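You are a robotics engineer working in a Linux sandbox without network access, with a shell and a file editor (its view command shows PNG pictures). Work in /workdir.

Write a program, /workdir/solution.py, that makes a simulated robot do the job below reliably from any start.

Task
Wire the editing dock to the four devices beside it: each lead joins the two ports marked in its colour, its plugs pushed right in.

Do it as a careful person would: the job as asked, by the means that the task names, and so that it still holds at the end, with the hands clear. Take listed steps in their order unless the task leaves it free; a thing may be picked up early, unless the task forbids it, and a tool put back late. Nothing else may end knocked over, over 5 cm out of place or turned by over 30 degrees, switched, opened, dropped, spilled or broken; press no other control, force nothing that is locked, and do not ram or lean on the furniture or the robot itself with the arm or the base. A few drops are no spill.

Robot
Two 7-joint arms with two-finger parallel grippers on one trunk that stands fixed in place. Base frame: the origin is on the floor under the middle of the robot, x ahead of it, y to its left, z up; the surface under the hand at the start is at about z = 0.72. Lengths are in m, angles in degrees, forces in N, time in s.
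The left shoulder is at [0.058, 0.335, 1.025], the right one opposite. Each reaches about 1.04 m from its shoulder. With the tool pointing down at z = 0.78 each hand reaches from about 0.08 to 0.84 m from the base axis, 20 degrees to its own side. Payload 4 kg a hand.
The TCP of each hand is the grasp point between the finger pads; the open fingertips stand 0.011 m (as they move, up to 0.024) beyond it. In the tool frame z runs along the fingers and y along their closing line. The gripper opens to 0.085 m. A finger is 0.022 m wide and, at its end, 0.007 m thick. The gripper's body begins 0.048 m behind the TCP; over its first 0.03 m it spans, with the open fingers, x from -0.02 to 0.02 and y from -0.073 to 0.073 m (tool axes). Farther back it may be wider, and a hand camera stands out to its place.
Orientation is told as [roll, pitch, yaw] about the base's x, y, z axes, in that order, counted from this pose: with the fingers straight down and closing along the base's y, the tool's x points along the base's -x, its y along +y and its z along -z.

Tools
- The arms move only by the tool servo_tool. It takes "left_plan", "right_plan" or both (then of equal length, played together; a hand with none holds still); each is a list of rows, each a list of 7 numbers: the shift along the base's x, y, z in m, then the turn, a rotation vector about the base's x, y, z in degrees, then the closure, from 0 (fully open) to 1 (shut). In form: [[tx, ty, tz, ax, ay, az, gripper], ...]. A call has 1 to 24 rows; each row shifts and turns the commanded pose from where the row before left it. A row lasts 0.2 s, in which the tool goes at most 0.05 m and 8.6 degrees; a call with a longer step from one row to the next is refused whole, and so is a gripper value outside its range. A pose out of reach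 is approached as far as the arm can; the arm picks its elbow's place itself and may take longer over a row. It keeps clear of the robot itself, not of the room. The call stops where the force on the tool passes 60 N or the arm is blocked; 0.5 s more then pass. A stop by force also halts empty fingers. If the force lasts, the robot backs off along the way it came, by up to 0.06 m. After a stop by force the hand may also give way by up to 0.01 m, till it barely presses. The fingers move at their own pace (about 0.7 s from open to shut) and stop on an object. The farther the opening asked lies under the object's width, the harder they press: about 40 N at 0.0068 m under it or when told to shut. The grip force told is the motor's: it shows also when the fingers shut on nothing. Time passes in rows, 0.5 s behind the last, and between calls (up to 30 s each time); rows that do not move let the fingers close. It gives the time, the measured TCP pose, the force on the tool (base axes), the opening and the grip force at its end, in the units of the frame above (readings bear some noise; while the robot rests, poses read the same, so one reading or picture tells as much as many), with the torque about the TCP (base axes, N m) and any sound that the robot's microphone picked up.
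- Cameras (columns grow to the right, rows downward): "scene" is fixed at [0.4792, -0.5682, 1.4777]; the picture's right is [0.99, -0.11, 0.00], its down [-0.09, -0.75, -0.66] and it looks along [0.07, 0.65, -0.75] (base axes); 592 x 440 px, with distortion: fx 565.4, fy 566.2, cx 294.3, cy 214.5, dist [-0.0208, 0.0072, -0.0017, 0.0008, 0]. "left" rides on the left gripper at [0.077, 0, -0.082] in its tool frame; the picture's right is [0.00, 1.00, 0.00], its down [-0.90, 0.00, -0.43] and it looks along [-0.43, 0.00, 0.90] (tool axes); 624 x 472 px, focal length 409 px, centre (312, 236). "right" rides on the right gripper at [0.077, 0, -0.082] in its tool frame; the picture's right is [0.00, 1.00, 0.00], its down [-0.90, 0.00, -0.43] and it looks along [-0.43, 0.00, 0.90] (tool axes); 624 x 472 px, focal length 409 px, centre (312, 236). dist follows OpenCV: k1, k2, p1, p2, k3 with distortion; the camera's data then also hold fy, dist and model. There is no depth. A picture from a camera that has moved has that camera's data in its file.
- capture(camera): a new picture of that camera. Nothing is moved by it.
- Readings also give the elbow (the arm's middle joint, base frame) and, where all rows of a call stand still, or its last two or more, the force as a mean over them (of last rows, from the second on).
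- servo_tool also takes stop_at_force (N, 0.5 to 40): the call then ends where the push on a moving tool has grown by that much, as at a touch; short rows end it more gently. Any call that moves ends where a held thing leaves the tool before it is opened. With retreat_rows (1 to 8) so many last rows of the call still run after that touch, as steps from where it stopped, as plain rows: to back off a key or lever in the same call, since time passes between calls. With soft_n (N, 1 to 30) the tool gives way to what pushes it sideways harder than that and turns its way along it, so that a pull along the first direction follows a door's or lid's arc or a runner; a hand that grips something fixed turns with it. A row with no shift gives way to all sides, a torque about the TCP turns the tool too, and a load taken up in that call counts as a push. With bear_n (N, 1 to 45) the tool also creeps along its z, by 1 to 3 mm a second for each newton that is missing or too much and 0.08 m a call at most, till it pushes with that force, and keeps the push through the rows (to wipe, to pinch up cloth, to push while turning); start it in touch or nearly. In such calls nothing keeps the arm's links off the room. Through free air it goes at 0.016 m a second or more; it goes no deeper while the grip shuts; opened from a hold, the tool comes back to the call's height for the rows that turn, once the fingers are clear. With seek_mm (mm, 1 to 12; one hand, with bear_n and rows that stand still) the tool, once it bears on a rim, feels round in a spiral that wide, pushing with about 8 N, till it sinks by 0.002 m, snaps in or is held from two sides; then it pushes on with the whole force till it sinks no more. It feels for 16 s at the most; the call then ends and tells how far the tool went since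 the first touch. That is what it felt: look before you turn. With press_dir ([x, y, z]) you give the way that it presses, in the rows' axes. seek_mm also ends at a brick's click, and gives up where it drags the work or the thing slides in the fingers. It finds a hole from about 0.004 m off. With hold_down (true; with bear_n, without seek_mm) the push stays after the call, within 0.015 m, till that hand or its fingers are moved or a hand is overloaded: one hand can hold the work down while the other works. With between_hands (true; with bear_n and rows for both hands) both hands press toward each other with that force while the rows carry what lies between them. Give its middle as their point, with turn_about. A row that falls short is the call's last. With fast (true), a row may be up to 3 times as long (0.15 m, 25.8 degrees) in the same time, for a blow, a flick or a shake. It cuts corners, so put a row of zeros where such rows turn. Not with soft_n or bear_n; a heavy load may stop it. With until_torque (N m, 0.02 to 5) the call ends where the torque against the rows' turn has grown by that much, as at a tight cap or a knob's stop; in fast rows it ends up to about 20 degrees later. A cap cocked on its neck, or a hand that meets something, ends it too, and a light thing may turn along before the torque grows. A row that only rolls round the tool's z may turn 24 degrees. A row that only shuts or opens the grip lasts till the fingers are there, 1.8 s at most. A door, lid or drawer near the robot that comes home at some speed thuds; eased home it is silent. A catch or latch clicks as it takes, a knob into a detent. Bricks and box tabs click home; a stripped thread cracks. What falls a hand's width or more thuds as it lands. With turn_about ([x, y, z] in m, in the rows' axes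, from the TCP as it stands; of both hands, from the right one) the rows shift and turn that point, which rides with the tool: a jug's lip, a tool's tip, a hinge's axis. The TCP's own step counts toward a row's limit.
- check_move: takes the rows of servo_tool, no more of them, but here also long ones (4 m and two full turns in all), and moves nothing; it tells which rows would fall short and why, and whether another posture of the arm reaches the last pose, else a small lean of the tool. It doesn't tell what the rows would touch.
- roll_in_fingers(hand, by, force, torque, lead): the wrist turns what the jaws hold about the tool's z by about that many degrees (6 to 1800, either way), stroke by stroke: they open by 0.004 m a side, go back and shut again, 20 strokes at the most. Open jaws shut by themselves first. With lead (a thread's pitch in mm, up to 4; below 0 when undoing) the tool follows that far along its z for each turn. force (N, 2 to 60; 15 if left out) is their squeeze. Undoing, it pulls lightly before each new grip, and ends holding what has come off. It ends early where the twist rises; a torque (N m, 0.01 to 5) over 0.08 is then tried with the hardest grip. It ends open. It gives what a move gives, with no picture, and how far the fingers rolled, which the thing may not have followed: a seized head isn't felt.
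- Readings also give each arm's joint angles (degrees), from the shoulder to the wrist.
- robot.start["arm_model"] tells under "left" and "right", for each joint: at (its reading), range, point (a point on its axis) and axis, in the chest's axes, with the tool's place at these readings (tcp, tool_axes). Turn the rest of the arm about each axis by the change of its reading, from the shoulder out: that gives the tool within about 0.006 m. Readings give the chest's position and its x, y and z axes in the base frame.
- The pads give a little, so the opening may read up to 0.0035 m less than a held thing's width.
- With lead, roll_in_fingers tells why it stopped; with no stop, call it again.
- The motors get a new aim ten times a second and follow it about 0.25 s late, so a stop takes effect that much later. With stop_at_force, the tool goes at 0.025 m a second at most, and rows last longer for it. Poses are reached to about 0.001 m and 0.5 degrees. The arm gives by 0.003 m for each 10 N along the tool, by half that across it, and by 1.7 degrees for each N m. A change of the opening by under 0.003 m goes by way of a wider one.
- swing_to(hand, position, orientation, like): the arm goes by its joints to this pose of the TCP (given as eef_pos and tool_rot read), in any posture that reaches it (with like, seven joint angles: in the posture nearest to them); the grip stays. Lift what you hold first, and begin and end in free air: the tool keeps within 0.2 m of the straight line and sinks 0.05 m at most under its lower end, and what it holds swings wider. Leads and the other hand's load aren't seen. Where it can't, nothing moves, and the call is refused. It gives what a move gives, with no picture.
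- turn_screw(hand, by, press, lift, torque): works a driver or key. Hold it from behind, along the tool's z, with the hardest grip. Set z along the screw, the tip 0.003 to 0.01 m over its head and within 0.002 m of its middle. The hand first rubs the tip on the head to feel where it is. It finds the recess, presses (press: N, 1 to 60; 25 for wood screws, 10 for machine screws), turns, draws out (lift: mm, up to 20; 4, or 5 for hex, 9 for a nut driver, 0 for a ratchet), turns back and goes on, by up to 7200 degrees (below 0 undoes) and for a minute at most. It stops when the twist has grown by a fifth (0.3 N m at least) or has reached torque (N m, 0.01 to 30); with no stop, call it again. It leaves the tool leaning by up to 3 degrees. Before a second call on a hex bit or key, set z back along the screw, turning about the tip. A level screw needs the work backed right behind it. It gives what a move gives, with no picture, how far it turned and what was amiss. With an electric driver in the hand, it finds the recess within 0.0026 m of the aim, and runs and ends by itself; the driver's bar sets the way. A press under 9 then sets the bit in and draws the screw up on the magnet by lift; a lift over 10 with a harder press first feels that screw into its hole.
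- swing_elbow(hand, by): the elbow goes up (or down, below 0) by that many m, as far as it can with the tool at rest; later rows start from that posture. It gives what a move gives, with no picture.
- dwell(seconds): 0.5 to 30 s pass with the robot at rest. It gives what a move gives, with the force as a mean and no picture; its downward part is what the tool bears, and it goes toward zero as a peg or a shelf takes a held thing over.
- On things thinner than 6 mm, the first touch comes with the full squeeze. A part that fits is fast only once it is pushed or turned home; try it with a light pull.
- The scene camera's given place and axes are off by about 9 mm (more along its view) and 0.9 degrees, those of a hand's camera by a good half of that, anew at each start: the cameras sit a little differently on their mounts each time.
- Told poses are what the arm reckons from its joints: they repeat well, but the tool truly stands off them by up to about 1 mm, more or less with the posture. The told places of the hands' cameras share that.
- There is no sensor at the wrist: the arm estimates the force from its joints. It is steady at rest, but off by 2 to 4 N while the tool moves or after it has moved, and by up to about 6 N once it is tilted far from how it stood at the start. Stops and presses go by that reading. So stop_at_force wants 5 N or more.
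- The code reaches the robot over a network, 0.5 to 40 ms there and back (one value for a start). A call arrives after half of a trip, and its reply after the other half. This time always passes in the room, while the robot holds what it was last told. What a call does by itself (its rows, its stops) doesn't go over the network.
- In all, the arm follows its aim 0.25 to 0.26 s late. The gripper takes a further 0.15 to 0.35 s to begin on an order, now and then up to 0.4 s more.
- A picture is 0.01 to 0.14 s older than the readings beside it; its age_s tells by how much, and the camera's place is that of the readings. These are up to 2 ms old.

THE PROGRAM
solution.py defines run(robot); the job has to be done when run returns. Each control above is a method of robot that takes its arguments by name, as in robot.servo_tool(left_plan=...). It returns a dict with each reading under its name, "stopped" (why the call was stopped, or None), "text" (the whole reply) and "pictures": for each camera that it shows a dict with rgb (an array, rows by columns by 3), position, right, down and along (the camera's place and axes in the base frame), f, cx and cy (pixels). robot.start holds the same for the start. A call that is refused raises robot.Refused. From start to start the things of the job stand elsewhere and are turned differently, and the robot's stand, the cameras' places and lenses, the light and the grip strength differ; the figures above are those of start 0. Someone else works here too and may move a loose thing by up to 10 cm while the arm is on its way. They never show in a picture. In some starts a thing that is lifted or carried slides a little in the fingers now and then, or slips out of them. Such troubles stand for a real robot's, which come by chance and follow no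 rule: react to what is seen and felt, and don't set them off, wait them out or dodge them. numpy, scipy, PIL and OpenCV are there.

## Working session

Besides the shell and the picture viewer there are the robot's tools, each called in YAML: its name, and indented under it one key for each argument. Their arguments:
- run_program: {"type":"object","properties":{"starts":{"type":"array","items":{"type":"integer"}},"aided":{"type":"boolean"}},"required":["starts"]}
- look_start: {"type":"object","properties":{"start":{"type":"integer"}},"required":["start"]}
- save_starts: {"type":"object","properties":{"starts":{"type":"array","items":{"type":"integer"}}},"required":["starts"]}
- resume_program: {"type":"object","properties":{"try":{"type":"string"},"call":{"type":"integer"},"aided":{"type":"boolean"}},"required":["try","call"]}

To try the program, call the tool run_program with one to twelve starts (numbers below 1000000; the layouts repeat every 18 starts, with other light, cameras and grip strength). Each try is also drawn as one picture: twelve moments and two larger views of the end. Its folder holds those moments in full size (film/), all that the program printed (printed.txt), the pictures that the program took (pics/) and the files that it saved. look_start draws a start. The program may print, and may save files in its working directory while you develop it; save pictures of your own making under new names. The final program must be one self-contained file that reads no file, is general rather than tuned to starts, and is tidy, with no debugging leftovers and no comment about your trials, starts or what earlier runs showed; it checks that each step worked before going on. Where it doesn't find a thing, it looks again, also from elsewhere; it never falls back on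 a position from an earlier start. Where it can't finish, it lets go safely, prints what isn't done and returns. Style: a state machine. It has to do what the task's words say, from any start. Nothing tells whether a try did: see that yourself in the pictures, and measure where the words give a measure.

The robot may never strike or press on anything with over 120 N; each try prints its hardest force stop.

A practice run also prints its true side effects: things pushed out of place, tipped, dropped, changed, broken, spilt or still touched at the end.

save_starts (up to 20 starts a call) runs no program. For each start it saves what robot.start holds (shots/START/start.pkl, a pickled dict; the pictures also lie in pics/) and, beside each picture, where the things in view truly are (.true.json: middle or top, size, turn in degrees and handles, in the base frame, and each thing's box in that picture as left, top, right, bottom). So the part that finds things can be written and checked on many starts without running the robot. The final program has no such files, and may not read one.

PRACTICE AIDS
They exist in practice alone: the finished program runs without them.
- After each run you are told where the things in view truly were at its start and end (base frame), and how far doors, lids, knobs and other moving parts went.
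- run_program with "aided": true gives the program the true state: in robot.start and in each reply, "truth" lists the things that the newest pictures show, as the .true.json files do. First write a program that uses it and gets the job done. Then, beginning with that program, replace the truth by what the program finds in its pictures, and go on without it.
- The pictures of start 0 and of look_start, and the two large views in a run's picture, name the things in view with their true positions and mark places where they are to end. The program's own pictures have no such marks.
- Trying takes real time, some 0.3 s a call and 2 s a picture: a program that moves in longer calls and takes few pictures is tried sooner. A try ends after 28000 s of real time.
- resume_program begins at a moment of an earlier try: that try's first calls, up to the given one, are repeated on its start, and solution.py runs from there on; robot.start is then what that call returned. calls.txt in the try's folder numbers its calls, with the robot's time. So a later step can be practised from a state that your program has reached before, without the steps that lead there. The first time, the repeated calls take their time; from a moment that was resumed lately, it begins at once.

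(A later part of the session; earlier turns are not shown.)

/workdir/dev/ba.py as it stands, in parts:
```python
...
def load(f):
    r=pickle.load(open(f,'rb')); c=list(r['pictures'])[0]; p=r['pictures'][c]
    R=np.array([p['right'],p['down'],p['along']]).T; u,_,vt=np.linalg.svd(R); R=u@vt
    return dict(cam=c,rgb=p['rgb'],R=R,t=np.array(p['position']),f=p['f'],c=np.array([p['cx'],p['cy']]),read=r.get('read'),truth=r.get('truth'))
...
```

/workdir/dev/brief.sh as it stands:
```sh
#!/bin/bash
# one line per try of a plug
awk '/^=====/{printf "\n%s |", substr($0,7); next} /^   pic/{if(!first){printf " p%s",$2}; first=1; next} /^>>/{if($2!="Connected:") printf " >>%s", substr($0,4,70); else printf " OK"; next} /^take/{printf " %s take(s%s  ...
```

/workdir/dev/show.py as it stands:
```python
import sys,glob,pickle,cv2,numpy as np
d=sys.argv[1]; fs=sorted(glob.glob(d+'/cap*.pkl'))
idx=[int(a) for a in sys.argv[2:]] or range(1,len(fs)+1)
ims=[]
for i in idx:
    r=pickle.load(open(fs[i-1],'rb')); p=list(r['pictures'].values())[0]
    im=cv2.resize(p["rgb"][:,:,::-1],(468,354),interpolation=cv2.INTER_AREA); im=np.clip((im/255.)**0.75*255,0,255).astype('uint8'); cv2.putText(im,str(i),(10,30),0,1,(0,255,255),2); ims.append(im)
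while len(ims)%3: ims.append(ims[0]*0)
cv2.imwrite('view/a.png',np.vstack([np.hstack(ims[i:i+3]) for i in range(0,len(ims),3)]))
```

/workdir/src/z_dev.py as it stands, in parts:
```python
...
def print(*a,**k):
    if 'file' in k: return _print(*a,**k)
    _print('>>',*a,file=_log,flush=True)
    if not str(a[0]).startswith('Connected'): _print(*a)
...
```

run_program:
  starts: [37,41,24,27]
  aided: true

```text
start 37: the program ran to its end; ended at 804 s after 688 calls; force stops 0; side effects: none; picture: runs/016_start37/film.png
truly, at the start (base frame, m): red lead middle [0.409, 0.47, 0.733]; red plug middle [0.568, 0.316, 0.736], turned -134.0 degrees; red plug middle [0.253, 0.622, 0.735], turned 46.0 degrees; blue lead middle [0.359, 0.418, 0.733]; blue plug middle [0.517, 0.265, 0.736], turned -134.0 degrees; blue plug middle [0.203, 0.57, 0.735], turned 46.0 degrees; white lead middle [0.478, 0.453, 0.734]; white plug middle [0.321, 0.605, 0.736], turned 46.0 degrees; white plug middle [0.635, 0.301, 0.736], turned -134.0 degrees; yellow lead middle [0.428, 0.402, 0.734]; yellow plug middle [0.268, 0.557, 0.737], turned 46.0 degrees; yellow plug middle [0.588, 0.247, 0.737], turned -134.0 degrees; dock board middle [0.461, 0.478, 0.788], turned -44.0 degrees
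truly, at the end (base frame, m): red lead middle [0.277, 0.543, 0.747]; red plug middle [0.427, 0.545, 0.762], turned -44.0 degrees; red plug middle [0.28, 0.687, 0.763], turned -44.0 degrees; blue lead middle [0.391, 0.472, 0.754]; blue plug middle [0.461, 0.512, 0.763], turned -44.0 degrees; blue plug middle [0.359, 0.61, 0.762], turned -35.0 degrees; white lead middle [0.452, 0.374, 0.751]; white plug middle [0.493, 0.479, 0.763], turned -47.0 degrees; white plug middle [0.59, 0.298, 0.741], turned -97.0 degrees; yellow lead middle [0.519, 0.345, 0.745]; yellow plug middle [0.531, 0.449, 0.763], turned -45.0 degrees; yellow plug middle [0.682, 0.301, 0.763], turned -46.0 degrees; dock board middle [0.461, 0.478, 0.788], turned -44.0 degrees
take: the pose is out of reach
take: the pose is out of reach
take: the pose is out of reach
take: the pose is out of reach
take: the pose is out of reach
take: the pose is out of reach
take: the pose is out of reach
take: the pose is out of reach
take: the pose is out of reach
take: the pose is out of reach
take: the pose is out of reach
take: the pose is out of reach
take: the pose is out of reach
take: the pose is out of reach
take: the pose is out of reach
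take: the pose is out of reach
take: the pose is out of reach
take: the pose is out of reach
take: the pose is out of reach
take: the pose is out of reach
take: the pose is out of reach
take: the pose is out of reach
take: the pose is out of reach
take: the pose is out of reach
take: the pose is out of reach
take: the pose is out of reach
take: the pose is out of reach
take: the pose is out of reach
insert: the pose is out of reach
take: the pose is out of reach
take: the pose is out of reach
take: the pose is out of reach
take: the pose is out of reach
take: the pose is out of reach
take: the pose is out of reach
take: the pose is out of reach
take: the pose is out of reach
take: the pose is out of reach
No free plug was seen for the card reader.
The plug for the preview screen lies where the hand has no room.
The plug for the preview screen lies where the hand has no room.
The plug for the preview screen lies where the hand has no room.
Not done: no plug in the preview screen.

start 41: the program ran to its end; ended at 361 s after 234 calls; force stops 0; side effects: none; picture: runs/016_start41/film.png
truly, at the start (base frame, m): red lead middle [0.427, 0.453, 0.733]; red plug middle [0.584, 0.298, 0.736], turned -135.0 degrees; red plug middle [0.273, 0.607, 0.735], turned 45.0 degrees; blue lead middle [0.377, 0.402, 0.733]; blue plug middle [0.533, 0.247, 0.736], turned -135.0 degrees; blue plug middle [0.222, 0.556, 0.735], turned 45.0 degrees; white lead middle [0.496, 0.436, 0.734]; white plug middle [0.341, 0.59, 0.736], turned 45.0 degrees; white plug middle [0.651, 0.282, 0.736], turned -135.0 degrees; yellow lead middle [0.445, 0.385, 0.734]; yellow plug middle [0.288, 0.542, 0.737], turned 45.0 degrees; yellow plug middle [0.603, 0.228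, 0.737], turned -135.0 degrees; dock board middle [0.479, 0.461, 0.788], turned -45.0 degrees
truly, at the end (base frame, m): red lead middle [0.294, 0.529, 0.747]; red plug middle [0.446, 0.528, 0.763], turned -45.0 degrees; red plug middle [0.301, 0.672, 0.762], turned -45.0 degrees; blue lead middle [0.343, 0.476, 0.745]; blue plug middle [0.48, 0.495, 0.763], turned -45.0 degrees; blue plug middle [0.377, 0.597, 0.763], turned -45.0 degrees; white lead middle [0.48, 0.336, 0.746]; white plug middle [0.512, 0.461, 0.763], turned -45.0 degrees; white plug middle [0.618, 0.357, 0.763], turned -45.0 degrees; yellow lead middle [0.545, 0.281, 0.746]; yellow plug middle [0.549, 0.431, 0.763], turned -45.0 degrees; yellow plug middle [0.699, 0.281, 0.763], turned -45.0 degrees; dock board middle [0.479, 0.461, 0.788], turned -45.0 degrees
All four leads are connected.

start 24: the program ran to its end; ended at 569 s after 353 calls; force stops 0; side effects: none; picture: runs/016_start24/film.png
truly, at the start (base frame, m): red lead middle [0.627, -0.002, 0.733]; red plug middle [0.636, -0.222, 0.736], turned -178.0 degrees; red plug middle [0.618, 0.216, 0.735], turned 2.0 degrees; blue lead middle [0.555, -0.005, 0.733]; blue plug middle [0.564, -0.225, 0.736], turned -178.0 degrees; blue plug middle [0.546, 0.213, 0.735], turned 2.0 degrees; white lead middle [0.666, -0.062, 0.734]; white plug middle [0.657, 0.157, 0.736], turned 2.0 degrees; white plug middle [0.674, -0.28, 0.736], turned -178.0 degrees; yellow lead middle [0.594, -0.065, 0.734]; yellow plug middle [0.585, 0.158, 0.737], turned 2.0 degrees; yellow plug middle [0.603, -0.287, 0.737], turned -178.0 degrees; dock board middle [0.67, -0.031, 0.788], turned -88.0 degrees
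truly, at the end (base frame, m): red lead middle [0.582, 0.146, 0.744]; red plug middle [0.692, 0.04, 0.763], turned -88.0 degrees; red plug middle [0.683, 0.244, 0.762], turned -88.0 degrees; blue lead middle [0.607, 0.055, 0.751]; blue plug middle [0.694, -0.007, 0.763], turned -88.0 degrees; blue plug middle [0.688, 0.137, 0.763], turned -87.0 degrees; white lead middle [0.586, -0.121, 0.745]; white plug middle [0.695, -0.054, 0.763], turned -88.0 degrees; white plug middle [0.701, -0.202, 0.763], turned -88.0 degrees; yellow lead middle [0.597, -0.209, 0.746]; yellow plug middle [0.701, -0.101, 0.763], turned -88.0 degrees; yellow plug middle [0.709, -0.313, 0.763], turned -88.0 degrees
The plug for the dock (blue) has slid in the fingers.
take: the pose is out of reach
take: the pose is out of reach
All four leads are connected.

start 27: the program ran to its end; ended at 520 s after 340 calls; force stops 1, the hardest at 60 N; side effects: none; picture: runs/016_start27/film.png
truly, at the start (base frame, m): red lead middle [0.641, 0.004, 0.733]; red plug middle [0.638, -0.216, 0.736], turned 179.0 degrees; red plug middle [0.643, 0.222, 0.735], turned -1.0 degrees; blue lead middle [0.569, 0.005, 0.733]; blue plug middle [0.566, -0.216, 0.736], turned 179.0 degrees; blue plug middle [0.571, 0.223, 0.735], turned -1.0 degrees; white lead middle [0.676, -0.057, 0.734]; white plug middle [0.678, 0.161, 0.736], turned -1.0 degrees; white plug middle [0.674, -0.276, 0.736], turned 179.0 degrees; yellow lead middle [0.604, -0.056, 0.734]; yellow plug middle [0.606, 0.166, 0.737], turned -1.0 degrees; yellow plug middle [0.602, -0.279, 0.737], turned 179.0 degrees; dock board middle [0.682, -0.027, 0.788], turned -91.0 degrees
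truly, at the end (base frame, m): red lead middle [0.6, 0.154, 0.74]; red plug middle [0.702, 0.043, 0.755], turned -91.0 degrees; blue lead middle [0.623, 0.014, 0.738]; blue plug middle [0.706, -0.004, 0.761], turned -91.0 degrees; blue plug middle [0.71, 0.072, 0.735], turned -32.0 degrees; white lead middle [0.595, -0.106, 0.745]; white plug middle [0.706, -0.051, 0.763], turned -91.0 degrees; white plug middle [0.704, -0.199, 0.763], turned -91.0 degrees; yellow lead middle [0.6, -0.201, 0.746]; yellow plug middle [0.709, -0.098, 0.763], turned -91.0 degrees; yellow plug middle [0.707, -0.31, 0.763], turned -90.0 degrees
The fingers missed the plug for the card reader.
The plug for the card reader lies where the hand has no room.
The plug for the card reader lies where the hand has no room.
The plug for the card reader lies where the hand has no room.
The plug for the card reader lies where the hand has no room.
The plug for the card reader lies where the hand has no room.
The plug for the card reader lies where the hand has no room.
The plug for the card reader lies where the hand has no room.
The plug of the dock (red) is not right in.
The plug for the dock (red) lies where the hand has no room.
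The plug for the dock (red) lies where the hand has no room.
The plug for the dock (red) lies where the hand has no room.
Not done: no plug in the card reader, dock (red).
```

```bash
cd /workdir; for d in runs/016_*; do echo $d; bash dev/brief.sh $d; done
```

```text
runs/016_start24
 p1
dock (white) try 1 | p16 left take(s0 a16 t15 r-10) OK
preview screen try 1 | p21 right take(s-0 a-16 t28 r10) OK
place aside try 1 | p26 right take(s0 a0 t15 r-0)
picture server try 1 | p29 right take(s0 a0 t15 r0) OK
dock (yellow) try 1 | p35 right take(s-0 a0 t15 r-0) OK
backup unit try 1 | p40 left take(s0 a0 t15 r-0) OK
dock (red) try 1 | p46 left take(s0 a0 t15 r0) OK
dock (blue) try 1 | p51 right take(s0 a0 t15 r0) rock_home rock_home rock_home set_down
dock (blue) try 2 | p60
dock (blue) try 3 | p64 right take(s-0 a0 t15 r0) >>The plug for the dock (blue) has slid in the fingers. set_down
dock (blue) try 4 | p68 right take(s36 a-0 t8 r0) >>take: the pose is out of reach recover
dock (blue) try 5 | p71 right take(s36 a0 t8 r0) >>take: the pose is out of reach recover
card reader try 1 | p74 left take(s-0 a0 t15 r0) OK
dock (blue) try 6 | p80 right take(s0 a-0 t22 r0) OK inspect >>All four leads are connected.

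runs/016_start27
 p1
dock (white) try 1 | p16 left take(s0 a8 t15 r-5) OK
preview screen try 1 | p21 right take(s0 a-16 t28 r10) OK
place aside try 1 | p26 right take(s-0 a0 t15 r-0)
picture server try 1 | p29 right take(s0 a-0 t15 r0) OK
dock (yellow) try 1 | p35 right take(s-0 a-8 t15 r5) OK
backup unit try 1 | p40 left take(s0 a0 t15 r0) OK
dock (red) try 1 | p46 left take(s-0 a-0 t15 r0) OK
dock (blue) try 1 | p51 right take(s-0 a0 t15 r0) rock_home rock_home rock_home set_down
dock (blue) try 2 | p57 right take(s-0 a-0 t1 r0) OK
card reader try 1 | p63 left take(s0 a8 t22 r-5) >>The fingers missed the plug for the card reader.
card reader try 2 | p66 >>The plug for the card reader lies where the hand has no room.
card reader try 3 | p67 >>The plug for the card reader lies where the hand has no room.
card reader try 4 | p68 >>The plug for the card reader lies where the hand has no room.
card reader try 5 | p69 >>The plug for the card reader lies where the hand has no room.
card reader try 6 | p70 >>The plug for the card reader lies where the hand has no room.
card reader try 7 | p71 >>The plug for the card reader lies where the hand has no room.
card reader try 8 | p72 >>The plug for the card reader lies where the hand has no room. inspect >>The plug of the dock (red) is not right in. press_home
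dock (red) try 3 | p75
dock (red) try 4 | p78
dock (red) try 5 | p81 >>The plug for the dock (red) lies where the hand has no room.
dock (red) try 6 | p82 >>The plug for the dock (red) lies where the hand has no room.
dock (red) try 7 | p83
dock (red) try 8 | p86 >>The plug for the dock (red) lies where the hand has no room. inspect >>Not done: no plug in the card reader, dock (red).

runs/016_start37
 p1
dock (white) try 1 | p9 left take(s0 a16 t15 r-10) >>take: the pose is out of reach recover
dock (white) try 2 | p12 left take(s0 a16 t15 r-10) >>take: the pose is out of reach recover
dock (white) try 3 | p15 left take(s0 a16 t15 r-10) >>take: the pose is out of reach recover
dock (white) try 4 | p18 left take(s0 a16 t15 r-10) >>take: the pose is out of reach recover
dock (white) try 5 | p21 left take(s0 a16 t15 r-10) >>take: the pose is out of reach recover
preview screen try 1 | p24 left take(s0 a-24 t15 r14) >>take: the pose is out of reach recover
preview screen try 2 | p27 left take(s-0 a-24 t22 r14) >>take: the pose is out of reach recover
preview screen try 3 | p30 left take(s0 a-24 t22 r14) >>take: the pose is out of reach recover
preview screen try 4 | p33 left take(s-0 a-24 t22 r14) >>take: the pose is out of reach recover
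preview screen try 5 | p36 left take(s-0 a-24 t22 r14) >>take: the pose is out of reach recover
place aside try 1 | p39 left take(s0 a0 t15 r-0) >>take: the pose is out of reach recover
place aside try 2 | p42 left take(s0 a0 t15 r0) >>take: the pose is out of reach recover
place aside try 3 | p45 left take(s0 a0 t15 r0) >>take: the pose is out of reach recover
picture server try 1 | p48 left take(s0 a0 t15 r0) >>take: the pose is out of reach recover
picture server try 2 | p51 left take(s0 a0 t15 r0) >>take: the pose is out of reach recover
picture server try 3 | p54 left take(s0 a-0 t15 r0) >>take: the pose is out of reach recover
picture server try 4 | p57 left take(s0 a0 t15 r-0) >>take: the pose is out of reach recover
picture server try 5 | p60 left take(s-0 a0 t15 r0) >>take: the pose is out of reach recover
dock (yellow) try 1 | p63 left take(s0 a0 t15 r0) >>take: the pose is out of reach recover
dock (yellow) try 2 | p68 left take(s0 a0 t15 r-0) >>take: the pose is out of reach recover
dock (yellow) try 3 | p73 left take(s0 a-0 t15 r0) >>take: the pose is out of reach recover
dock (yellow) try 4 | p78 left take(s0 a0 t15 r0) >>take: the pose is out of reach recover
dock (yellow) try 5 | p83 left take(s0 a0 t15 r0) >>take: the pose is out of reach recover
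backup unit try 1 | p88 left take(s0 a0 t15 r0) >>take: the pose is out of reach recover
backup unit try 2 | p95 left take(s0 a-0 t15 r0) >>take: the pose is out of reach recover
backup unit try 3 | p98 left take(s0 a0 t15 r0) >>take: the pose is out of reach recover
backup unit try 4 | p101 left take(s0 a0 t15 r-0) >>take: the pose is out of reach recover
backup unit try 5 | p104 left take(s0 a0 t15 r0) >>take: the pose is out of reach recover
dock (red) try 1 | p107 left take(s0 a0 t15 r0) >>insert: the pose is out of reach recover set_down
dock (red) try 2 | p114 left take(s0 a0 t15 r0) >>take: the pose is out of reach recover
dock (red) try 3 | p117 left take(s0 a0 t15 r0) >>take: the pose is out of reach recover
dock (red) try 4 | p120 left take(s-0 a0 t15 r0) >>take: the pose is out of reach recover
dock (red) try 5 | p123 left take(s0 a-0 t15 r0) >>take: the pose is out of reach recover
dock (blue) try 1 | p126 left take(s0 a0 t15 r0) >>take: the pose is out of reach recover
dock (blue) try 2 | p129 left take(s0 a-0 t15 r0) >>take: the pose is out of reach recover
dock (blue) try 3 | p132 left take(s0 a-0 t15 r0) >>take: the pose is out of reach recover
dock (blue) try 4 | p135 left take(s0 a0 t15 r0) >>take: the pose is out of reach recover
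dock (blue) try 5 | p138 left take(s0 a0 t15 r0) >>take: the pose is out of reach recover
card reader try 1 | p141 >>No free plug was seen for the card reader.
card reader try 2 | p147 left take(s-0 a0 t15 r0) OK
dock (white) try 6 | p156 left take(s0 a8 t1 r-5) OK
preview screen try 6 | p162 >>The plug for the preview screen lies where the hand has no room.
preview screen try 7 | p163 >>The plug for the preview screen lies where the hand has no room.
preview screen try 8 | p164 >>The plug for the preview screen lies where the hand has no room.
picture server try 6 | p165 left take(s0 a0 t15 r0) OK
dock (yellow) try 6 | p171 left take(s-35 a-0 t15 r0) OK
backup unit try 6 | p176 left take(s0 a-0 t15 r0) OK
dock (red) try 6 | p182 left take(s0 a-0 t15 r0) OK
dock (blue) try 6 | p188 left take(s0 a0 t15 r0) OK inspect >>Not done: no plug in the preview screen.

runs/016_start41
 p1
dock (white) try 1 | p9 left take(s0 a16 t15 r-10) OK
preview screen try 1 | p15 left take(s0 a-16 t28 r10) OK
place aside try 1 | p20 left take(s0 a0 t15 r0)
picture server try 1 | p23 left take(s0 a0 t15 r0) OK
dock (yellow) try 1 | p29 left take(s0 a0 t15 r0) OK
backup unit try 1 | p34 left take(s0 a0 t15 r0) OK
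dock (red) try 1 | p40 left take(s0 a-0 t15 r0) OK
dock (blue) try 1 | p45 left take(s0 a0 t15 r0) OK
card reader try 1 | p50 left take(s0 a-8 t22 r10) OK inspect >>All four leads are connected.
```

```bash
cd /workdir && sed -n 1,45p runs/016_start37/log.txt | cut -c1-260; grep -n "card reader try 1" -A40 runs/016_start37/log.txt | grep -v "fit\|board" | cut -c1-200
```

```text
get_ready  t=0 c=0 
find_board  t=22 c=4 
   pic 1 left
calibrate  t=25 c=7 
   pic 2 left
   pic 3 left
   call 13 left F [ 0.9 -0.3  0.2] w 0.0852  ['left hand out of reach, approached as far as the arm can: row 3 (row 3: joint 1, 5 at its end (1 is at the shoulder); short by 0.013 m and 8.0 degrees)']
   pic 4 left
   call 15 left F [ 0.3 -0.9  2.1] w 0.0852  ['left hand out of reach, approached as far as the arm can: row 2 (row 2: joint 1, 5 at its end (1 is at the shoulder); short by 0.01 m and 7.0 degrees)']
   pic 5 left
   pic 6 left
   pic 7 left
   call 21 left F [ 1.5 -1.3  0.2] w 0.0852  ['left hand out of reach, approached as far as the arm can: row 3 (row 3: joint 1, 5 at its end (1 is at the shoulder); short by 0.016 m and 7.0 degrees)']
   pic 8 left
   board 40 rings [ 7.5  5.1 -0.5] [-0.7 -0.   0. ] abs [490.2 507.6 730.5] [45.9 -0.   0. ] mount [5.5 3.8 0.2] [ 0.5 -0.1 -0.3]
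next_port left t=36 c=22 bias [array([0., 0., 0.]), array([ 0.6,  0.3, -1.4])]
===== dock (white) try 1
find_plug left t=36 c=22 
   call 24 left F [ 1.8  0.2 -0.5] w 0.0852  ['left hand out of reach, approached as far as the arm can: row 1 (row 1: joint 1, 5 at its end (1 is at the shoulder); short by 0.007 m and 1.0 degrees)']
   pic 9 left
   board 6 rings [-0.   0.3 -0. ] [ 0.1 -0.   0. ]
   fit white HDMI 1 seen 0.97 at [-45.5 205.4   4.8] [89.2 -1.2  0. ] moved [-0.6  0.5 -0.7] [-0.8 -1.2  0. ] err [ 0.1 -1.4  0.7] [-0.8 -1.2  0. ]
approach left t=39 c=25 
   call 26 left F [-0.1 -0.7  0.7] w 0.0288  ['left hand out of reach, approached as far as the arm can: row 9 (row 9: joint 1, 5 at its end (1 is at the shoulder); short by 0.006 m and 4.0 degrees)']
   pic 10 left
   call 28 left F [ 0.6 -0.2  1.2] w 0.0288  ['left hand out of reach, approached as far as the arm can: row 1 (row 1: joint 1, 5 at its end (1 is at the shoulder); short by 0.013 m and 3.0 degrees)']
   pic 11 left
   fit white HDMI 2 seen 0.97 at [-45.4 206.1   3.9] [88.8 -1.9 -2. ] moved [ 0.7 -0.1 -0.9] [-0.4 -0.7 -2. ] err [ 0.7 -1.5 -0.2] [-1.2 -1.9 -2. ]
take left t=43 c=29 slide 0 aside 16 tilt 15 roll -10 [-138  -32  -86]
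   call 30 left F [-0.7 -0.4  1.3] w 0.0288  ['left hand out of reach, approached as far as the arm can: row 1 (row 1: joint 1, 5 at its end (1 is at the shoulder); short by 0.01 m and 1.0 degrees)']
   call 31 left F [-0.8 -0.5  1.5] w 0.0288  ['left hand out of reach, approached as far as the arm can: row 1 (row 1: joint 1, 5 at its end (1 is at the shoulder); short by 0.011 m and 2.0 degrees)']
   call 32 left F [0.  0.4 1.1] w 0.0288  ['left hand out of reach, approached as far as the arm can: row 1 (row 1: joint 1, 5 at its end (1 is at the shoulder); short by 0.01 m and 1.0 degrees)']
>> take: the pose is out of reach
recover left t=46 c=32 
let_go left t=46 c=32 
next_port left t=48 c=34 bias [array([0., 0., 0.]), array([ 0.6,  0.3, -1.4])]
===== dock (white) try 2
find_plug left t=48 c=34 
   call 35 left F [ 0.   1.3 -0.1] w 0.0852  ['left hand out of reach, approached as far as the arm can: row 3 (row 3: joint 1, 5 at its end (1 is at the shoulder); short by 0.003 m and 3.0 degrees)']
   pic 12 left
   board 3 rings [-0.2 -0.   0. ] [-0.1 -0.   0. ]
   fit white HDMI 1 seen 1.00 at [-45.9 205.2   5.3] [89.8 -0.5  0. ] moved [-0.8  0.9 -0.2] [-0.2 -0.5  0. ] err [-0.  -1.1  1.2] [-0.3 -0.5  0. ]
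approach left t=49 c=36 
   call 37 left F [ 0.  -0.7  1.7] w 0.0291  ['left hand out of reach, approached as far as the arm can: row 2 (row 2: joint 1, 5 at its end (1 is at the shoulder); short by 0.007 m and 3.0 degrees)']
   pic 13 left
955:===== card reader try 1
956-find_plug left t=510 c=480 
957-   call 481 left F [ 1.8 -0.6 -0.3] w 0.0852  ['left hand out of reach, approached as far as the arm can: row 2 (row 2: joint 1, 3, 5 at its end (1 is at the shoulder); short by 0.023 m and 4.0 de
958-   pic 141 left
960-   call 483 left F [ 0.2 -0.8 -0.3] w 0.0852  ['left hand out of reach, approached as far as the arm can: row 3 (row 3: joint 1, 5 at its end (1 is at the shoulder); short by 0.01 m and 4.0 degree
961-   pic 142 left
967-   call 485 left F [ 0.5  0.3 -1.2] w 0.0852  ['left hand out of reach, approached as far as the arm can: row 4 (row 4: joint 3, 5 at its end (1 is at the shoulder); short by 0.021 m and 6.0 degre
968-   pic 143 left
974-   call 487 left F [ 1.3  0.9 -1. ] w 0.0852  ['left hand out of reach, approached as far as the arm can: row 4 (row 4: joint 1, 5 at its end (1 is at the shoulder); short by 0.011 m and 2.0 degre
975-   pic 144 left
977-   pic 145 left
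995-   call 491 left F [-0.6  0.2 -1.5] w 0.0852  ['left hand out of reach, approached as far as the arm can: row 2 (row 2: joint 1, 3, 5 at its end (1 is at the shoulder); short by 0.033 m and 2.0 de
```

```bash
cd /workdir && for s in 24 27; do grep -n "dock (blue) try 1" -A48 runs/016_start$s/log.txt | grep -v "seen 0.[0-3]" | cut -c1-420 | sed 's/stopped in row 3 (right hand)://; s/; the commanded pose is now the measured one//; s/the right tool went since the first touch//' ; echo; done
```

```text
189:===== dock (blue) try 1
190-find_plug left t=293 c=188 
191-   pic 51 right
192-   board 5 rings [ 0.9 -0.8  0. ] [-0.2 -0.   0. ]
196-   fit blue USB-A 1 seen 0.98 at [-154.5 -315.5    4.3] [-88.9  -1.6   0.2] moved [-2.5  0.5 -0.7] [ 1.1 -1.6  0.2] err [ 1.1  0.  -0.7] [ 0.2 -1.6  0.2]
197-   fit blue USB-C 1 seen 0.49 at [-159.2 -270.2    5.1] [94.1  0.  -0.4] moved [-4.   0.8  0.1] [-3.4  0.  -0.4] err [-44.2  -4.    0.1] [-176.7    0.    -0.4]
198-   fit blue USB-C 1 seen 0.57 at [-159.9 -268.     5.2] [96.   0.1 -0.9] moved [-5.7  1.2  0.2] [-1.5  0.1 -0.9] err [-46.4  -4.7   0.1] [-174.8    0.1   -0.9]
201-   fit blue USB-A 1 seen 0.42 at [-161.8 -265.9    5. ] [100.7  -0.   -1.1] moved [-3.4  2.8  0. ] [ 3.2 -0.  -1.1] err [-48.5  -6.5   0. ] [-170.2   -0.    -1.1]
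202-   fit blue USB-A 1 seen 0.65 at [-155.4 -276.3    5.2] [91.4 -0.  -0.8] moved [-6.5 -2.2  0.2] [-6.1 -0.  -0.8] err [-38.1  -0.3   0.2] [-179.4   -0.    -0.8]
203-approach right t=299 c=192 
204-   pic 52 right
205-   pic 53 right
206-   fit blue USB-A 2 seen 0.75 at [-155.9 -286.3    6.9] [91.6  0.8  5.9] moved [-10.    0.7   1.6] [0.1 0.8 6.7] err [-28.   -1.    1.9] [-179.3    0.8    5.9]
207-take right t=306 c=196 slide 0 aside 0 tilt 15 roll 0 [-86 -78  56]
208-carry right t=311 c=200 w 0.0167 held [18.4  0.  -3.1] [  0.  -14.1   3.2] dev [-0.4 -0.2  0.6] [-0.  -0.1 -0.4]
209-aim right t=323 c=203  [ -64  -73 -119]
210-   pic 54 right
211-   fit blue USB-A 1 seen 0.83 at [-86.8  23.5  47.5] [ 0.  -0.7 -1.3] moved [-0.8  0.3 -0.6] [-0.  -0.9 -1.4] err [-28.7   0.3   0.8] [-179.8    0.3   -1.3]
212-   board 0 rings [ 0. -0.  0.] [ 0. -0.  0.]
213-   board 0 rings [ 0. -0.  0.] [ 0. -0.  0.]
214-   pic 55 right
215-   board 4 rings [-0.4 -0.6 -0. ] [ 0.2 -0.   0. ]
216-insert right t=328 c=208 w 0.0167 held [17.5  0.4 -3.5] [  0.  -15.    1.8] [-65 -70 -78]
217-   call 210 right F [-4.2  2.9  0. ] w 0.0167  []
218-   call 213 right F [-1.5 -0.4 -0.3] w 0.0167  it sank and bears again, or is held from two sides [': [0.009, 0.0017, 0.0053]']
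219-rock_home right t=340 c=213 
220-   call 214 right F [-17.3  -4.9   3.3] w 0.0167  []
221-aim right t=346 c=215  [-63 -74 -65]
222-   pic 56 right
223-   fit blue USB-A 1 seen 0.67 at [-84.1  23.8  48.4] [ 0.2 -0.6 -0.8] moved [ 0.7  0.1 -0.3] [ 0.1 -0.5 -0.7] err [-28.9   0.1   0.4] [179.5  -0.6  -0.8]
224-   board 0 rings [0. 0. 0.] [ 0. -0.  0.]
225-   board 0 rings [0. 0. 0.] [ 0. -0.  0.]
226-   pic 57 right
227-   board 3 rings [0.2 0.3 0. ] [-0. -0.  0.]
228-insert right t=351 c=220 w 0.0167 held [18.1  0.5 -3.9] [  0.1 -15.5   1.2] [-64 -68 -79]
229-   call 223 right F [-6.8  3.9  0.5] w 0.0167  [': [0.0047, -0.0014, -0.0011]']
230-rock_home right t=371 c=223 
231-   call 224 right F [-18.3   0.5   3.4] w 0.0167  []
232-aim right t=375 c=225  [-56 -60 -81]
233-   pic 58 right
234-   fit blue USB-A 1 seen 0.72 at [-85.1  23.5  47.5] [ 0.2 -1.1 -0.4] moved [-0.7  0.1 -0.6] [-0.1 -1.  -0.4] err [-29.    0.1   0.7] [179.5  -0.1  -0.4]
235-   board 0 rings [ 0. -0.  0.] [-0. -0.  0.]
236-   board 0 rings [ 0. -0.  0.] [-0. -0.  0.]
237-   pic 59 right

189:===== dock (blue) try 1
190-find_plug left t=291 c=194 
191-   pic 51 right
192-   board 5 rings [ 1.1 -0.   0. ] [-0.3 -0.   0. ]
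193-   fit blue USB-A 1 seen 0.94 at [-153.4 -315.2    4.4] [-86.7  -1.4   0. ] moved [-1.8  1.6 -0.6] [ 3.3 -1.4  0. ] err [ 0.6  0.6 -0.6] [ 0.5 -1.4  0. ]
199-   fit blue USB-A 1 seen 0.65 at [-155.8 -276.4    5.2] [93.7  0.  -0.8] moved [-7.5 -1.1  0.2] [-11.3   0.   -0.8] err [-38.3   0.1   0.2] [-179.     0.    -0.8]
201-   fit blue USB-C 1 seen 0.55 at [-161.9 -262.3    5. ] [99.6  0.1 -1. ] moved [-0.4  1.1 -0. ] [-5.4  0.1 -1. ] err [-52.6  -5.3  -0. ] [-173.1    0.1   -1. ]
203-approach right t=298 c=198 
204-   pic 52 right
205-   pic 53 right
206-   fit blue USB-A 2 seen 0.83 at [-156.3 -284.     5. ] [93.4  0.2 -0.3] moved [-7.6  0.9 -0.3] [-0.4  0.2  0.5] err [-30.7  -0.7  -0.1] [-179.4    0.2   -0.3]
207-take right t=304 c=202 slide -0 aside 0 tilt 15 roll 0 [-86 -77  53]
208-carry right t=311 c=207 w 0.0173 held [17.6  0.  -3.8] [ -0.  -14.4  -0.3] dev [0. 0. 0.] [-0.2 -0.4  0.2]
209-aim right t=323 c=210  [ -63  -71 -122]
210-   pic 54 right
211-   fit blue USB-A 1 seen 0.69 at [-85.6  23.1  47.9] [-0.5  0.1  0.1] moved [ 0.  -0.2  0. ] [-0.5 -0.   0.1] err [-30.3  -0.1  -0.1] [179.8   0.1   0.1]
212-   board 1 rings [1.2 0.5 0. ] [ 0.2 -0.   0. ]
213-insert right t=325 c=212 w 0.0167 held [17.6 -0.2 -3.8] [ -0.5 -14.4  -0.3] [-64 -69 -78]
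214-   call 214 right F [-5.4  1.9  1.7] w 0.0167  []
215-   call 215 right F [-7.   4.3  3.1] w 0.0167  []
216-   call 216 right F [-4.7  5.8  2.9] w 0.0167  []
217-   call 217 right F [-2.1  1.1  1.1] w 0.0167  it sank and bears again, or is held from two sides [': [0.0097, 0.0049, 0.0033]']
218-rock_home right t=333 c=217 
219-   call 218 right F [-17.7  -5.7   5.5] w 0.0167  []
220-aim right t=338 c=219  [-62 -76 -67]
221-   pic 55 right
222-   fit blue USB-A 1 seen 0.78 at [-85.9  23.4  47.9] [ 0.1 -0.3 -0.6] moved [-0.4 -0.1 -0.1] [ 0.1 -0.1 -0.6] err [-30.1   0.7  -0.1] [179.5  -0.3  -0.6]
223-   board 1 rings [-0.5 -0.4  0. ] [ 0.1 -0.   0. ]
224-insert right t=339 c=221 w 0.0167 held [17.2 -0.3 -3.8] [ -0.4 -14.5  -0.9] [-64 -69 -76]
225-   call 226 right F [-2.5 -0.8 -0.1] w 0.0167  it sank and bears again, or is held from two sides [': [0.0075, -0.0017, 0.0011]']
226-rock_home right t=353 c=226 
227-   call 227 right F [-15.5  -2.6   4.7] w 0.0167  []
228-aim right t=358 c=228  [-62 -68 -68]
229-   pic 56 right
230-   fit blue USB-A 1 seen 0.74 at [-84.4  22.6  48.6] [-0.8  0.2  0.5] moved [0.5 0.1 0. ] [-0.3  0.3  0.7] err [-31.1   0.7  -0.4] [179.7   0.2   0.5]
231-   board 1 rings [-1.  -1.2  0. ] [ 0.1 -0.   0. ]
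232-insert right t=360 c=230 w 0.0167 held [17.7 -0.3 -3.9] [ -0.8 -14.2  -0.3] [-62 -68 -77]
233-   call 233 right F [-1.7 -0.4  1.8] w 0.0167  it sank and bears again, or is held from two sides [': [0.0072, 0.0025, 0.005]']
234-rock_home right t=370 c=233 
235-   call 234 right F [-18.4  -6.3   6.3] w 0.0167  []
236-set_down right t=375 c=235 
237-let_go right t=378 c=236 
```

```bash
cd /workdir && cat > /tmp/j.py <<'EOF'
import pickle,glob,sys,numpy as np
np.set_printoptions(precision=3,suppress=True,linewidth=170)
d=sys.argv[1]
for i in map(int,sys.argv[2:]):
    r=pickle.load(open('%s/cap_%03d.pkl'%(d,i),'rb')); c=list(r['pictures'])[0]; R=r['read']
    print(i,r['tag'],c,np.round(R[c+'_joint angles']).astype(int),np.array(R[c+'_eef_pos']),np.round(R[c+'_tool_rot']),np.array(R[c+'_elbow']))
EOF
python /tmp/j.py runs/016_start37 1 2 3 4 5 6 7 8 9 10 11 24 141 147 156 165; echo; python /tmp/j.py runs/016_start41 1 2 3 4 5 6 7 8 9 10 11 15 20 29 34 40 45 50; python - <<'EOF'
import pickle
s=pickle.load(open('/workdir/runs/016_start37/state_022.pkl','rb'))['start']
print(s['arm_model']['left']['range'], s['chest position'], s['arm_model']['left']['point'][:2], s['arm_model']['left']['axis'][:2])
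EOF
```

```text
1 find_board left [ -87    9 -112  112 -162  -56  -33] [0.402 0.242 1.047] [  0. -18.   0.] [0.049 0.388 1.442]
2 calibrate left [-111    6 -107  132 -148  -39  -65] [0.348 0.428 0.952] [  0. -20.  46.] [0.033 0.363 1.444]
3 calibrate left [-159  -26 -141  117 -176  -35  -70] [0.433 0.463 0.887] [  0. -20.  82.] [0.228 0.249 1.402]
4 calibrate left [-174  -20 -152  116 -176  -38  -50] [0.424 0.478 0.902] [  2. -14.  67.] [0.203 0.298 1.419]
5 calibrate left [-176  -18 -153  120 -175  -34  -43] [0.417 0.482 0.901] [  2. -15.  60.] [0.192 0.302 1.424]
6 calibrate left [-148  -31 -127  140 -157   11  -60] [0.433 0.47  0.858] [  0. -35.  46.] [0.239 0.2   1.383]
7 calibrate left [-157  -28 -144  122 -161  -28  -57] [0.424 0.469 0.868] [ 15. -22.  46.] [0.24  0.235 1.394]
8 calibrate left [-175  -18 -150  134 -173  -10  -31] [0.401 0.489 0.868] [  1. -22.  47.] [0.193 0.302 1.423]
9 find_plug left [-177   -9 -148  131 -175  -24  -24] [0.369 0.495 0.911] [  1. -19.  47.] [0.128 0.309 1.44 ]
10 approach left [-175  -22 -138  120 -176  -33  -83] [0.368 0.567 0.902] [ -8. -18. 115.] [0.216 0.299 1.415]
11 approach left [-174  -23 -138  121 -176  -32  -86] [0.363 0.567 0.893] [ -8. -18. 118.] [0.224 0.297 1.411]
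24 find_plug left [-175  -23 -174   97 -175  -58  -59] [0.511 0.336 0.946] [ 1. -7. 58.] [0.226 0.298 1.411]
141 find_plug left [-172  -15 -172  119 -176  -34    6] [0.456 0.315 0.909] [  6. -11. -11.] [0.167 0.297 1.431]
147 find_plug left [-176   -4 -165  121 -176  -51  -38] [0.364 0.386 0.956] [ 1. -6. 46.] [0.092 0.31  1.444]
156 find_plug left [-109   31  -88  117 -144  -65  -41] [0.276 0.56  0.955] [ 0. -2. 46.] [-0.02   0.526  1.389]
165 find_plug left [ -30   44  -66   86 -137  -77  -86] [0.549 0.296 0.955] [ 0. -2. 46.] [0.305 0.485 1.33 ]

1 find_board left [ -91    8 -116  113 -162  -56  -33] [0.399 0.242 1.047] [  0. -18.  -0.] [0.045 0.387 1.442]
2 calibrate left [ -94    6  -92  131 -149  -39  -66] [0.359 0.422 0.951] [  0. -20.  46.] [0.046 0.364 1.444]
3 calibrate left [ -32   30  -42  114 -129  -55 -122] [0.452 0.449 0.887] [  0. -20.  81.] [0.23  0.446 1.392]
4 calibrate left [ -70   42  -76  106 -133  -67  -68] [0.431 0.491 0.923] [-0. -3. 46.] [0.145 0.593 1.342]
5 calibrate left [ -92   45  -87  131 -108  -46  -50] [0.387 0.511 0.887] [  0. -20.  11.] [0.04  0.621 1.328]
6 calibrate left [ -43   39  -62  140  -81  -60 -140] [0.432 0.454 0.859] [ -0. -35.  47.] [0.242 0.514 1.356]
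7 calibrate left [ -40   43  -62  118 -110  -71 -110] [0.442 0.455 0.867] [ 15. -22.  46.] [0.272 0.517 1.337]
8 calibrate left [-90  42 -79 138 -89 -34 -99] [0.394 0.501 0.868] [-15. -22.  46.] [0.051 0.606 1.342]
9 find_plug left [-103   42  -97  116 -135  -74  -56] [0.295 0.546 0.955] [-0. -2. 45.] [-0.013  0.599  1.34 ]
10 approach left [ -67   48  -64  115 -110  -67 -167] [0.384 0.593 0.841] [-10. -15. 135.] [0.17  0.618 1.312]
11 approach left [ -63   43  -56  124 -109  -57 -175] [0.347 0.564 0.818] [-10. -15. 135.] [0.18  0.585 1.337]
15 find_plug left [ -28   50  -72   81 -131  -83  -89] [0.564 0.277 0.956] [ 0. -2. 45.] [0.335 0.486 1.303]
20 find_plug left [ -30   58  -86   82 -120  -92  -96] [0.564 0.278 0.956] [ 0. -2. 45.] [0.362 0.517 1.252]
29 find_plug left [ -67   65 -112  111 -120 -100  -96] [0.394 0.448 0.955] [ 0. -2. 45.] [0.197 0.683 1.209]
34 find_plug left [-102   44  -99  116 -133  -76  -59] [0.295 0.545 0.955] [-0. -2. 46.] [-0.012  0.611  1.33 ]
40 find_plug left [ -74   38  -86  110 -138  -71  -72] [0.394 0.447 0.955] [ 0. -2. 45.] [0.121 0.576 1.361]
45 find_plug left [ -30   55  -81   82 -124  -88  -93] [0.564 0.278 0.955] [ 0. -2. 45.] [0.35  0.507 1.273]
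50 find_plug left [ -97   57 -109  116 -126  -89  -70] [0.294 0.546 0.955] [ 0. -2. 45.] [0.004 0.675 1.26 ]
[[-175.0, 175.0], [-126.0, 126.0], [-175.0, 175.0], [2.0, 145.0], [-175.0, 175.0], [-117.0, 117.0], [-175.0, 175.0]] [-0.0, -0.0001, 1.0248] [[0.06, 0.33, -0.1284], [0.0605, 0.3354, 0.0]] [[0.0, 0.0, -1.0], [0.0949, 0.9955, 0.0]]
```

```bash
cd /workdir && grep -n "card reader try 1" -A22 runs/016_start27/log.txt | grep -v "seen 0.[0-3]" | cut -c1-220; grep -n "^inspect" -A32 runs/016_start27/log.txt | head -40 | cut -c1-260;  python dev/show.py runs/016_start27 35 57 63 64 65 66 73 74 75
```

```text
273:===== card reader try 1
274-find_plug right t=426 c=262 
275-   pic 63 left
276-   board 5 rings [ 0.8  0.2 -0. ] [ 0.2 -0.   0. ]
277-   fit blue USB-C 1 seen 1.00 at [-23.9 112.    4.3] [63.7 -0.2  0.1] moved [-1.   1.6 -0.2] [ 3.7 -0.2  0.1] err [ 0.6 -1.7  2.8] [-0.8 -0.2  0.1]
278-   fit blue USB-C 1 seen 0.42 at [-47.8  76.    4.2] [-129.1   -0.3    0. ] moved [-5.9 -2.3 -0.3] [-1.6 -0.3  0. ] err [-42.2   4.4   2.7] [166.5  -0.3   0. ]
279-   fit blue USB-C 1 seen 0.41 at [-54.5  64.2   4.2] [-121.5    0.2   -0.1] moved [ 3.6 -0.5 -0.3] [ 6.   0.2 -0.1] err [-55.7   5.4   2.7] [174.    0.2  -0.1]
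280-   fit blue USB-C 1 seen 0.64 at [-42.6  78.8   4.5] [-122.5    0.5   -0.1] moved [-7.3  0.1 -0. ] [ 5.   0.5 -0.1] err [-37.4   0.9   3. ] [173.    0.5  -0.1]
281-approach left t=432 c=266 
282-   pic 64 left
283-   pic 65 left
284-   fit blue USB-C 2 seen 0.85 at [-25.6 112.5   4.4] [63.6 -1.3 -0.4] moved [-0.3  1.8  0.1] [-0.1 -1.  -0.5] err [0.4 0.1 2.9] [-0.9 -1.3 -0.4]
285-take left t=438 c=270 slide 0 aside 8 tilt 22 roll -5 [ -40  -83 -124]
286-   call 271 left F [-6.  -2.7  6.9] w 0.0228  []
287-   call 272 left F [-6.6 -5.7  9.5] w 0.0228  []
288-   call 273 left F [-5.8 -5.4  9.8] w 0.0232  []
289-   call 274 left F [-1.8 -3.  12.2] w 0.0239  ['heard: pop']
290-   call 275 left F [-2.3  0.4  0.4] w 0.0 stopped in row 1 (left hand): the force on the tool passed its limit at 60 N (the readings are from after the stop); the commanded pose is now the mea []
291->> The fingers missed the plug for the card reader.
292-let_go left t=445 c=275 
293-next_port left t=448 c=277 
294-===== card reader try 2
295-find_plug left t=448 c=277 
371:inspect left t=463 c=291 
372-   pic 73 left
373-   board 3 rings [ 0.1 -0.3  0. ] [-0. -0.  0.]
374-   fit red USB-C 1 seen 0.96 at [ -0.4 274.9  32. ] [0.4 0.2 0.1] moved [ 0.6 -0.1  0. ] [0.4 0.2 0.1] err [1.1 0.4 2.9] [-0.1 -1.8  0.1]
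375-   fit red USB-C 1 seen 0.96 at [ -0.5 274.9  32.1] [0.5 0.3 0.1] moved [ 6.5 -0.1  0.1] [0.5 0.3 0.1] err [0.9 0.4 3. ] [-0.1 -1.7  0.1]
376-   pic 74 left
377-   board 6 rings [ 0.1 -0.   0. ] [ 0.1 -0.   0. ]
378-   fit yellow RJ45 1 seen 0.94 at [ -0.1 -70.5  32. ] [-0.1  0.  -0. ] moved [0.9 0.  0. ] [-0.1  0.  -0. ] err [1.2 0.2 2.5] [ 0.4  0.  -0. ]
379-   fit yellow RJ45 1 seen 0.96 at [ -0.2 -70.5  32.1] [-0.1  0.1 -0. ] moved [6.8 0.  0.1] [-0.1  0.1 -0. ] err [1.1 0.3 2.6] [ 0.4  0.1 -0. ]
380-   fit blue USB-A 1 seen 1.00 at [-1.7 23.7 32.2] [0.2 0.6 0.1] moved [-0.7  0.2  0.2] [0.2 0.6 0.1] err [1.2 0.4 3.5] [ 0.7 -3.4  0.2]
381-   fit blue USB-A 1 seen 1.00 at [-1.8 23.7 32.3] [0.2 0.7 0.1] moved [5.2 0.2 0.3] [0.2 0.7 0.1] err [1.1 0.4 3.6] [ 0.8 -3.3  0.2]
382-   fit red USB-A 1 seen 0.85 at [-9.6 69.6 31.9] [1.4 0.5 0.1] moved [-8.6 -0.9 -0.1] [1.4 0.5 0.1] err [-0.1 -0.6  6.1] [  2.1 -17.5   0.7]
383-   fit red USB-A 1 seen 0.95 at [-9.9 69.6 31.9] [1.4 0.5 0.1] moved [-2.9 -0.9 -0.1] [1.4 0.5 0.1] err [-0.3 -0.6  6.2] [  2.1 -17.5   0.8]
384->> The plug of the dock (red) is not right in.
385-press_home left t=468 c=296 
386-let_go left t=474 c=300 
387-next_port left t=477 c=302 
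388-===== dock (red) try 3
389-find_plug left t=477 c=302 
390-   pic 75 left
391-   board 7 rings [-0.4  0.1 -0. ] [-0. -0.  0.]
392-   fit red USB-A 1 seen 0.75 at [ 4.4 72.1  5.8] [-0.1  0.9  0.3] moved [6.4 1.1 0.8] [-0.1  0.9  0.3] err [  4.8   2.1 -23. ] [  0.4 -17.1   0.4]
393-approach left t=478 c=304 
394-   pic 76 left
395-   pic 77 left
396-   fit red USB-A 2 seen 0.38 at [ 8.6 78.8  9.8] [2.  8.8 0. ] moved [4.3 6.8 3.9] [ 2.1  7.9 -0.2] err [ 10.    8.8 -20.4] [ 2.5 -9.2  0.8]
397-next_port left t=482 c=308 
398-===== dock (red) try 4
399-find_plug left t=482 c=308 
400-   pic 78 left
401-   board 7 rings [ 0.3 -0.2 -0. ] [ 0. -0.  0.]
402-   fit red USB-A 1 seen 0.84 at [ 4.4 72.2  5.9] [0.1 1.1 0. ] moved [6.4 1.2 0.9] [0.1 1.1 0. ] err [  5.1   2.1 -23. ] [  0.7 -16.9   0.2]
403-approach left t=485 c=311 
--
442:inspect left t=504 c=329 
443-   pic 87 left
444-   board 3 rings [-0.3 -0.   0. ] [-0.1 -0.   0. ]
445-   fit red USB-C 1 seen 0.93 at [ -0.5 275.1  32.1] [0.7 0.2 0.1] moved [0.5 0.1 0.1] [0.7 0.2 0.1] err [0.8 0.6 3. ] [ 0.1 -1.8  0.1]
446-   fit red USB-C 1 seen 0.93 at [ -0.7 275.1  32.1] [0.7 0.3 0.1] moved [6.3 0.1 0.1] [0.7 0.3 0.1] err [0.6 0.5 3.1] [ 0.1 -1.7  0.1]
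447-   pic 88 left
```

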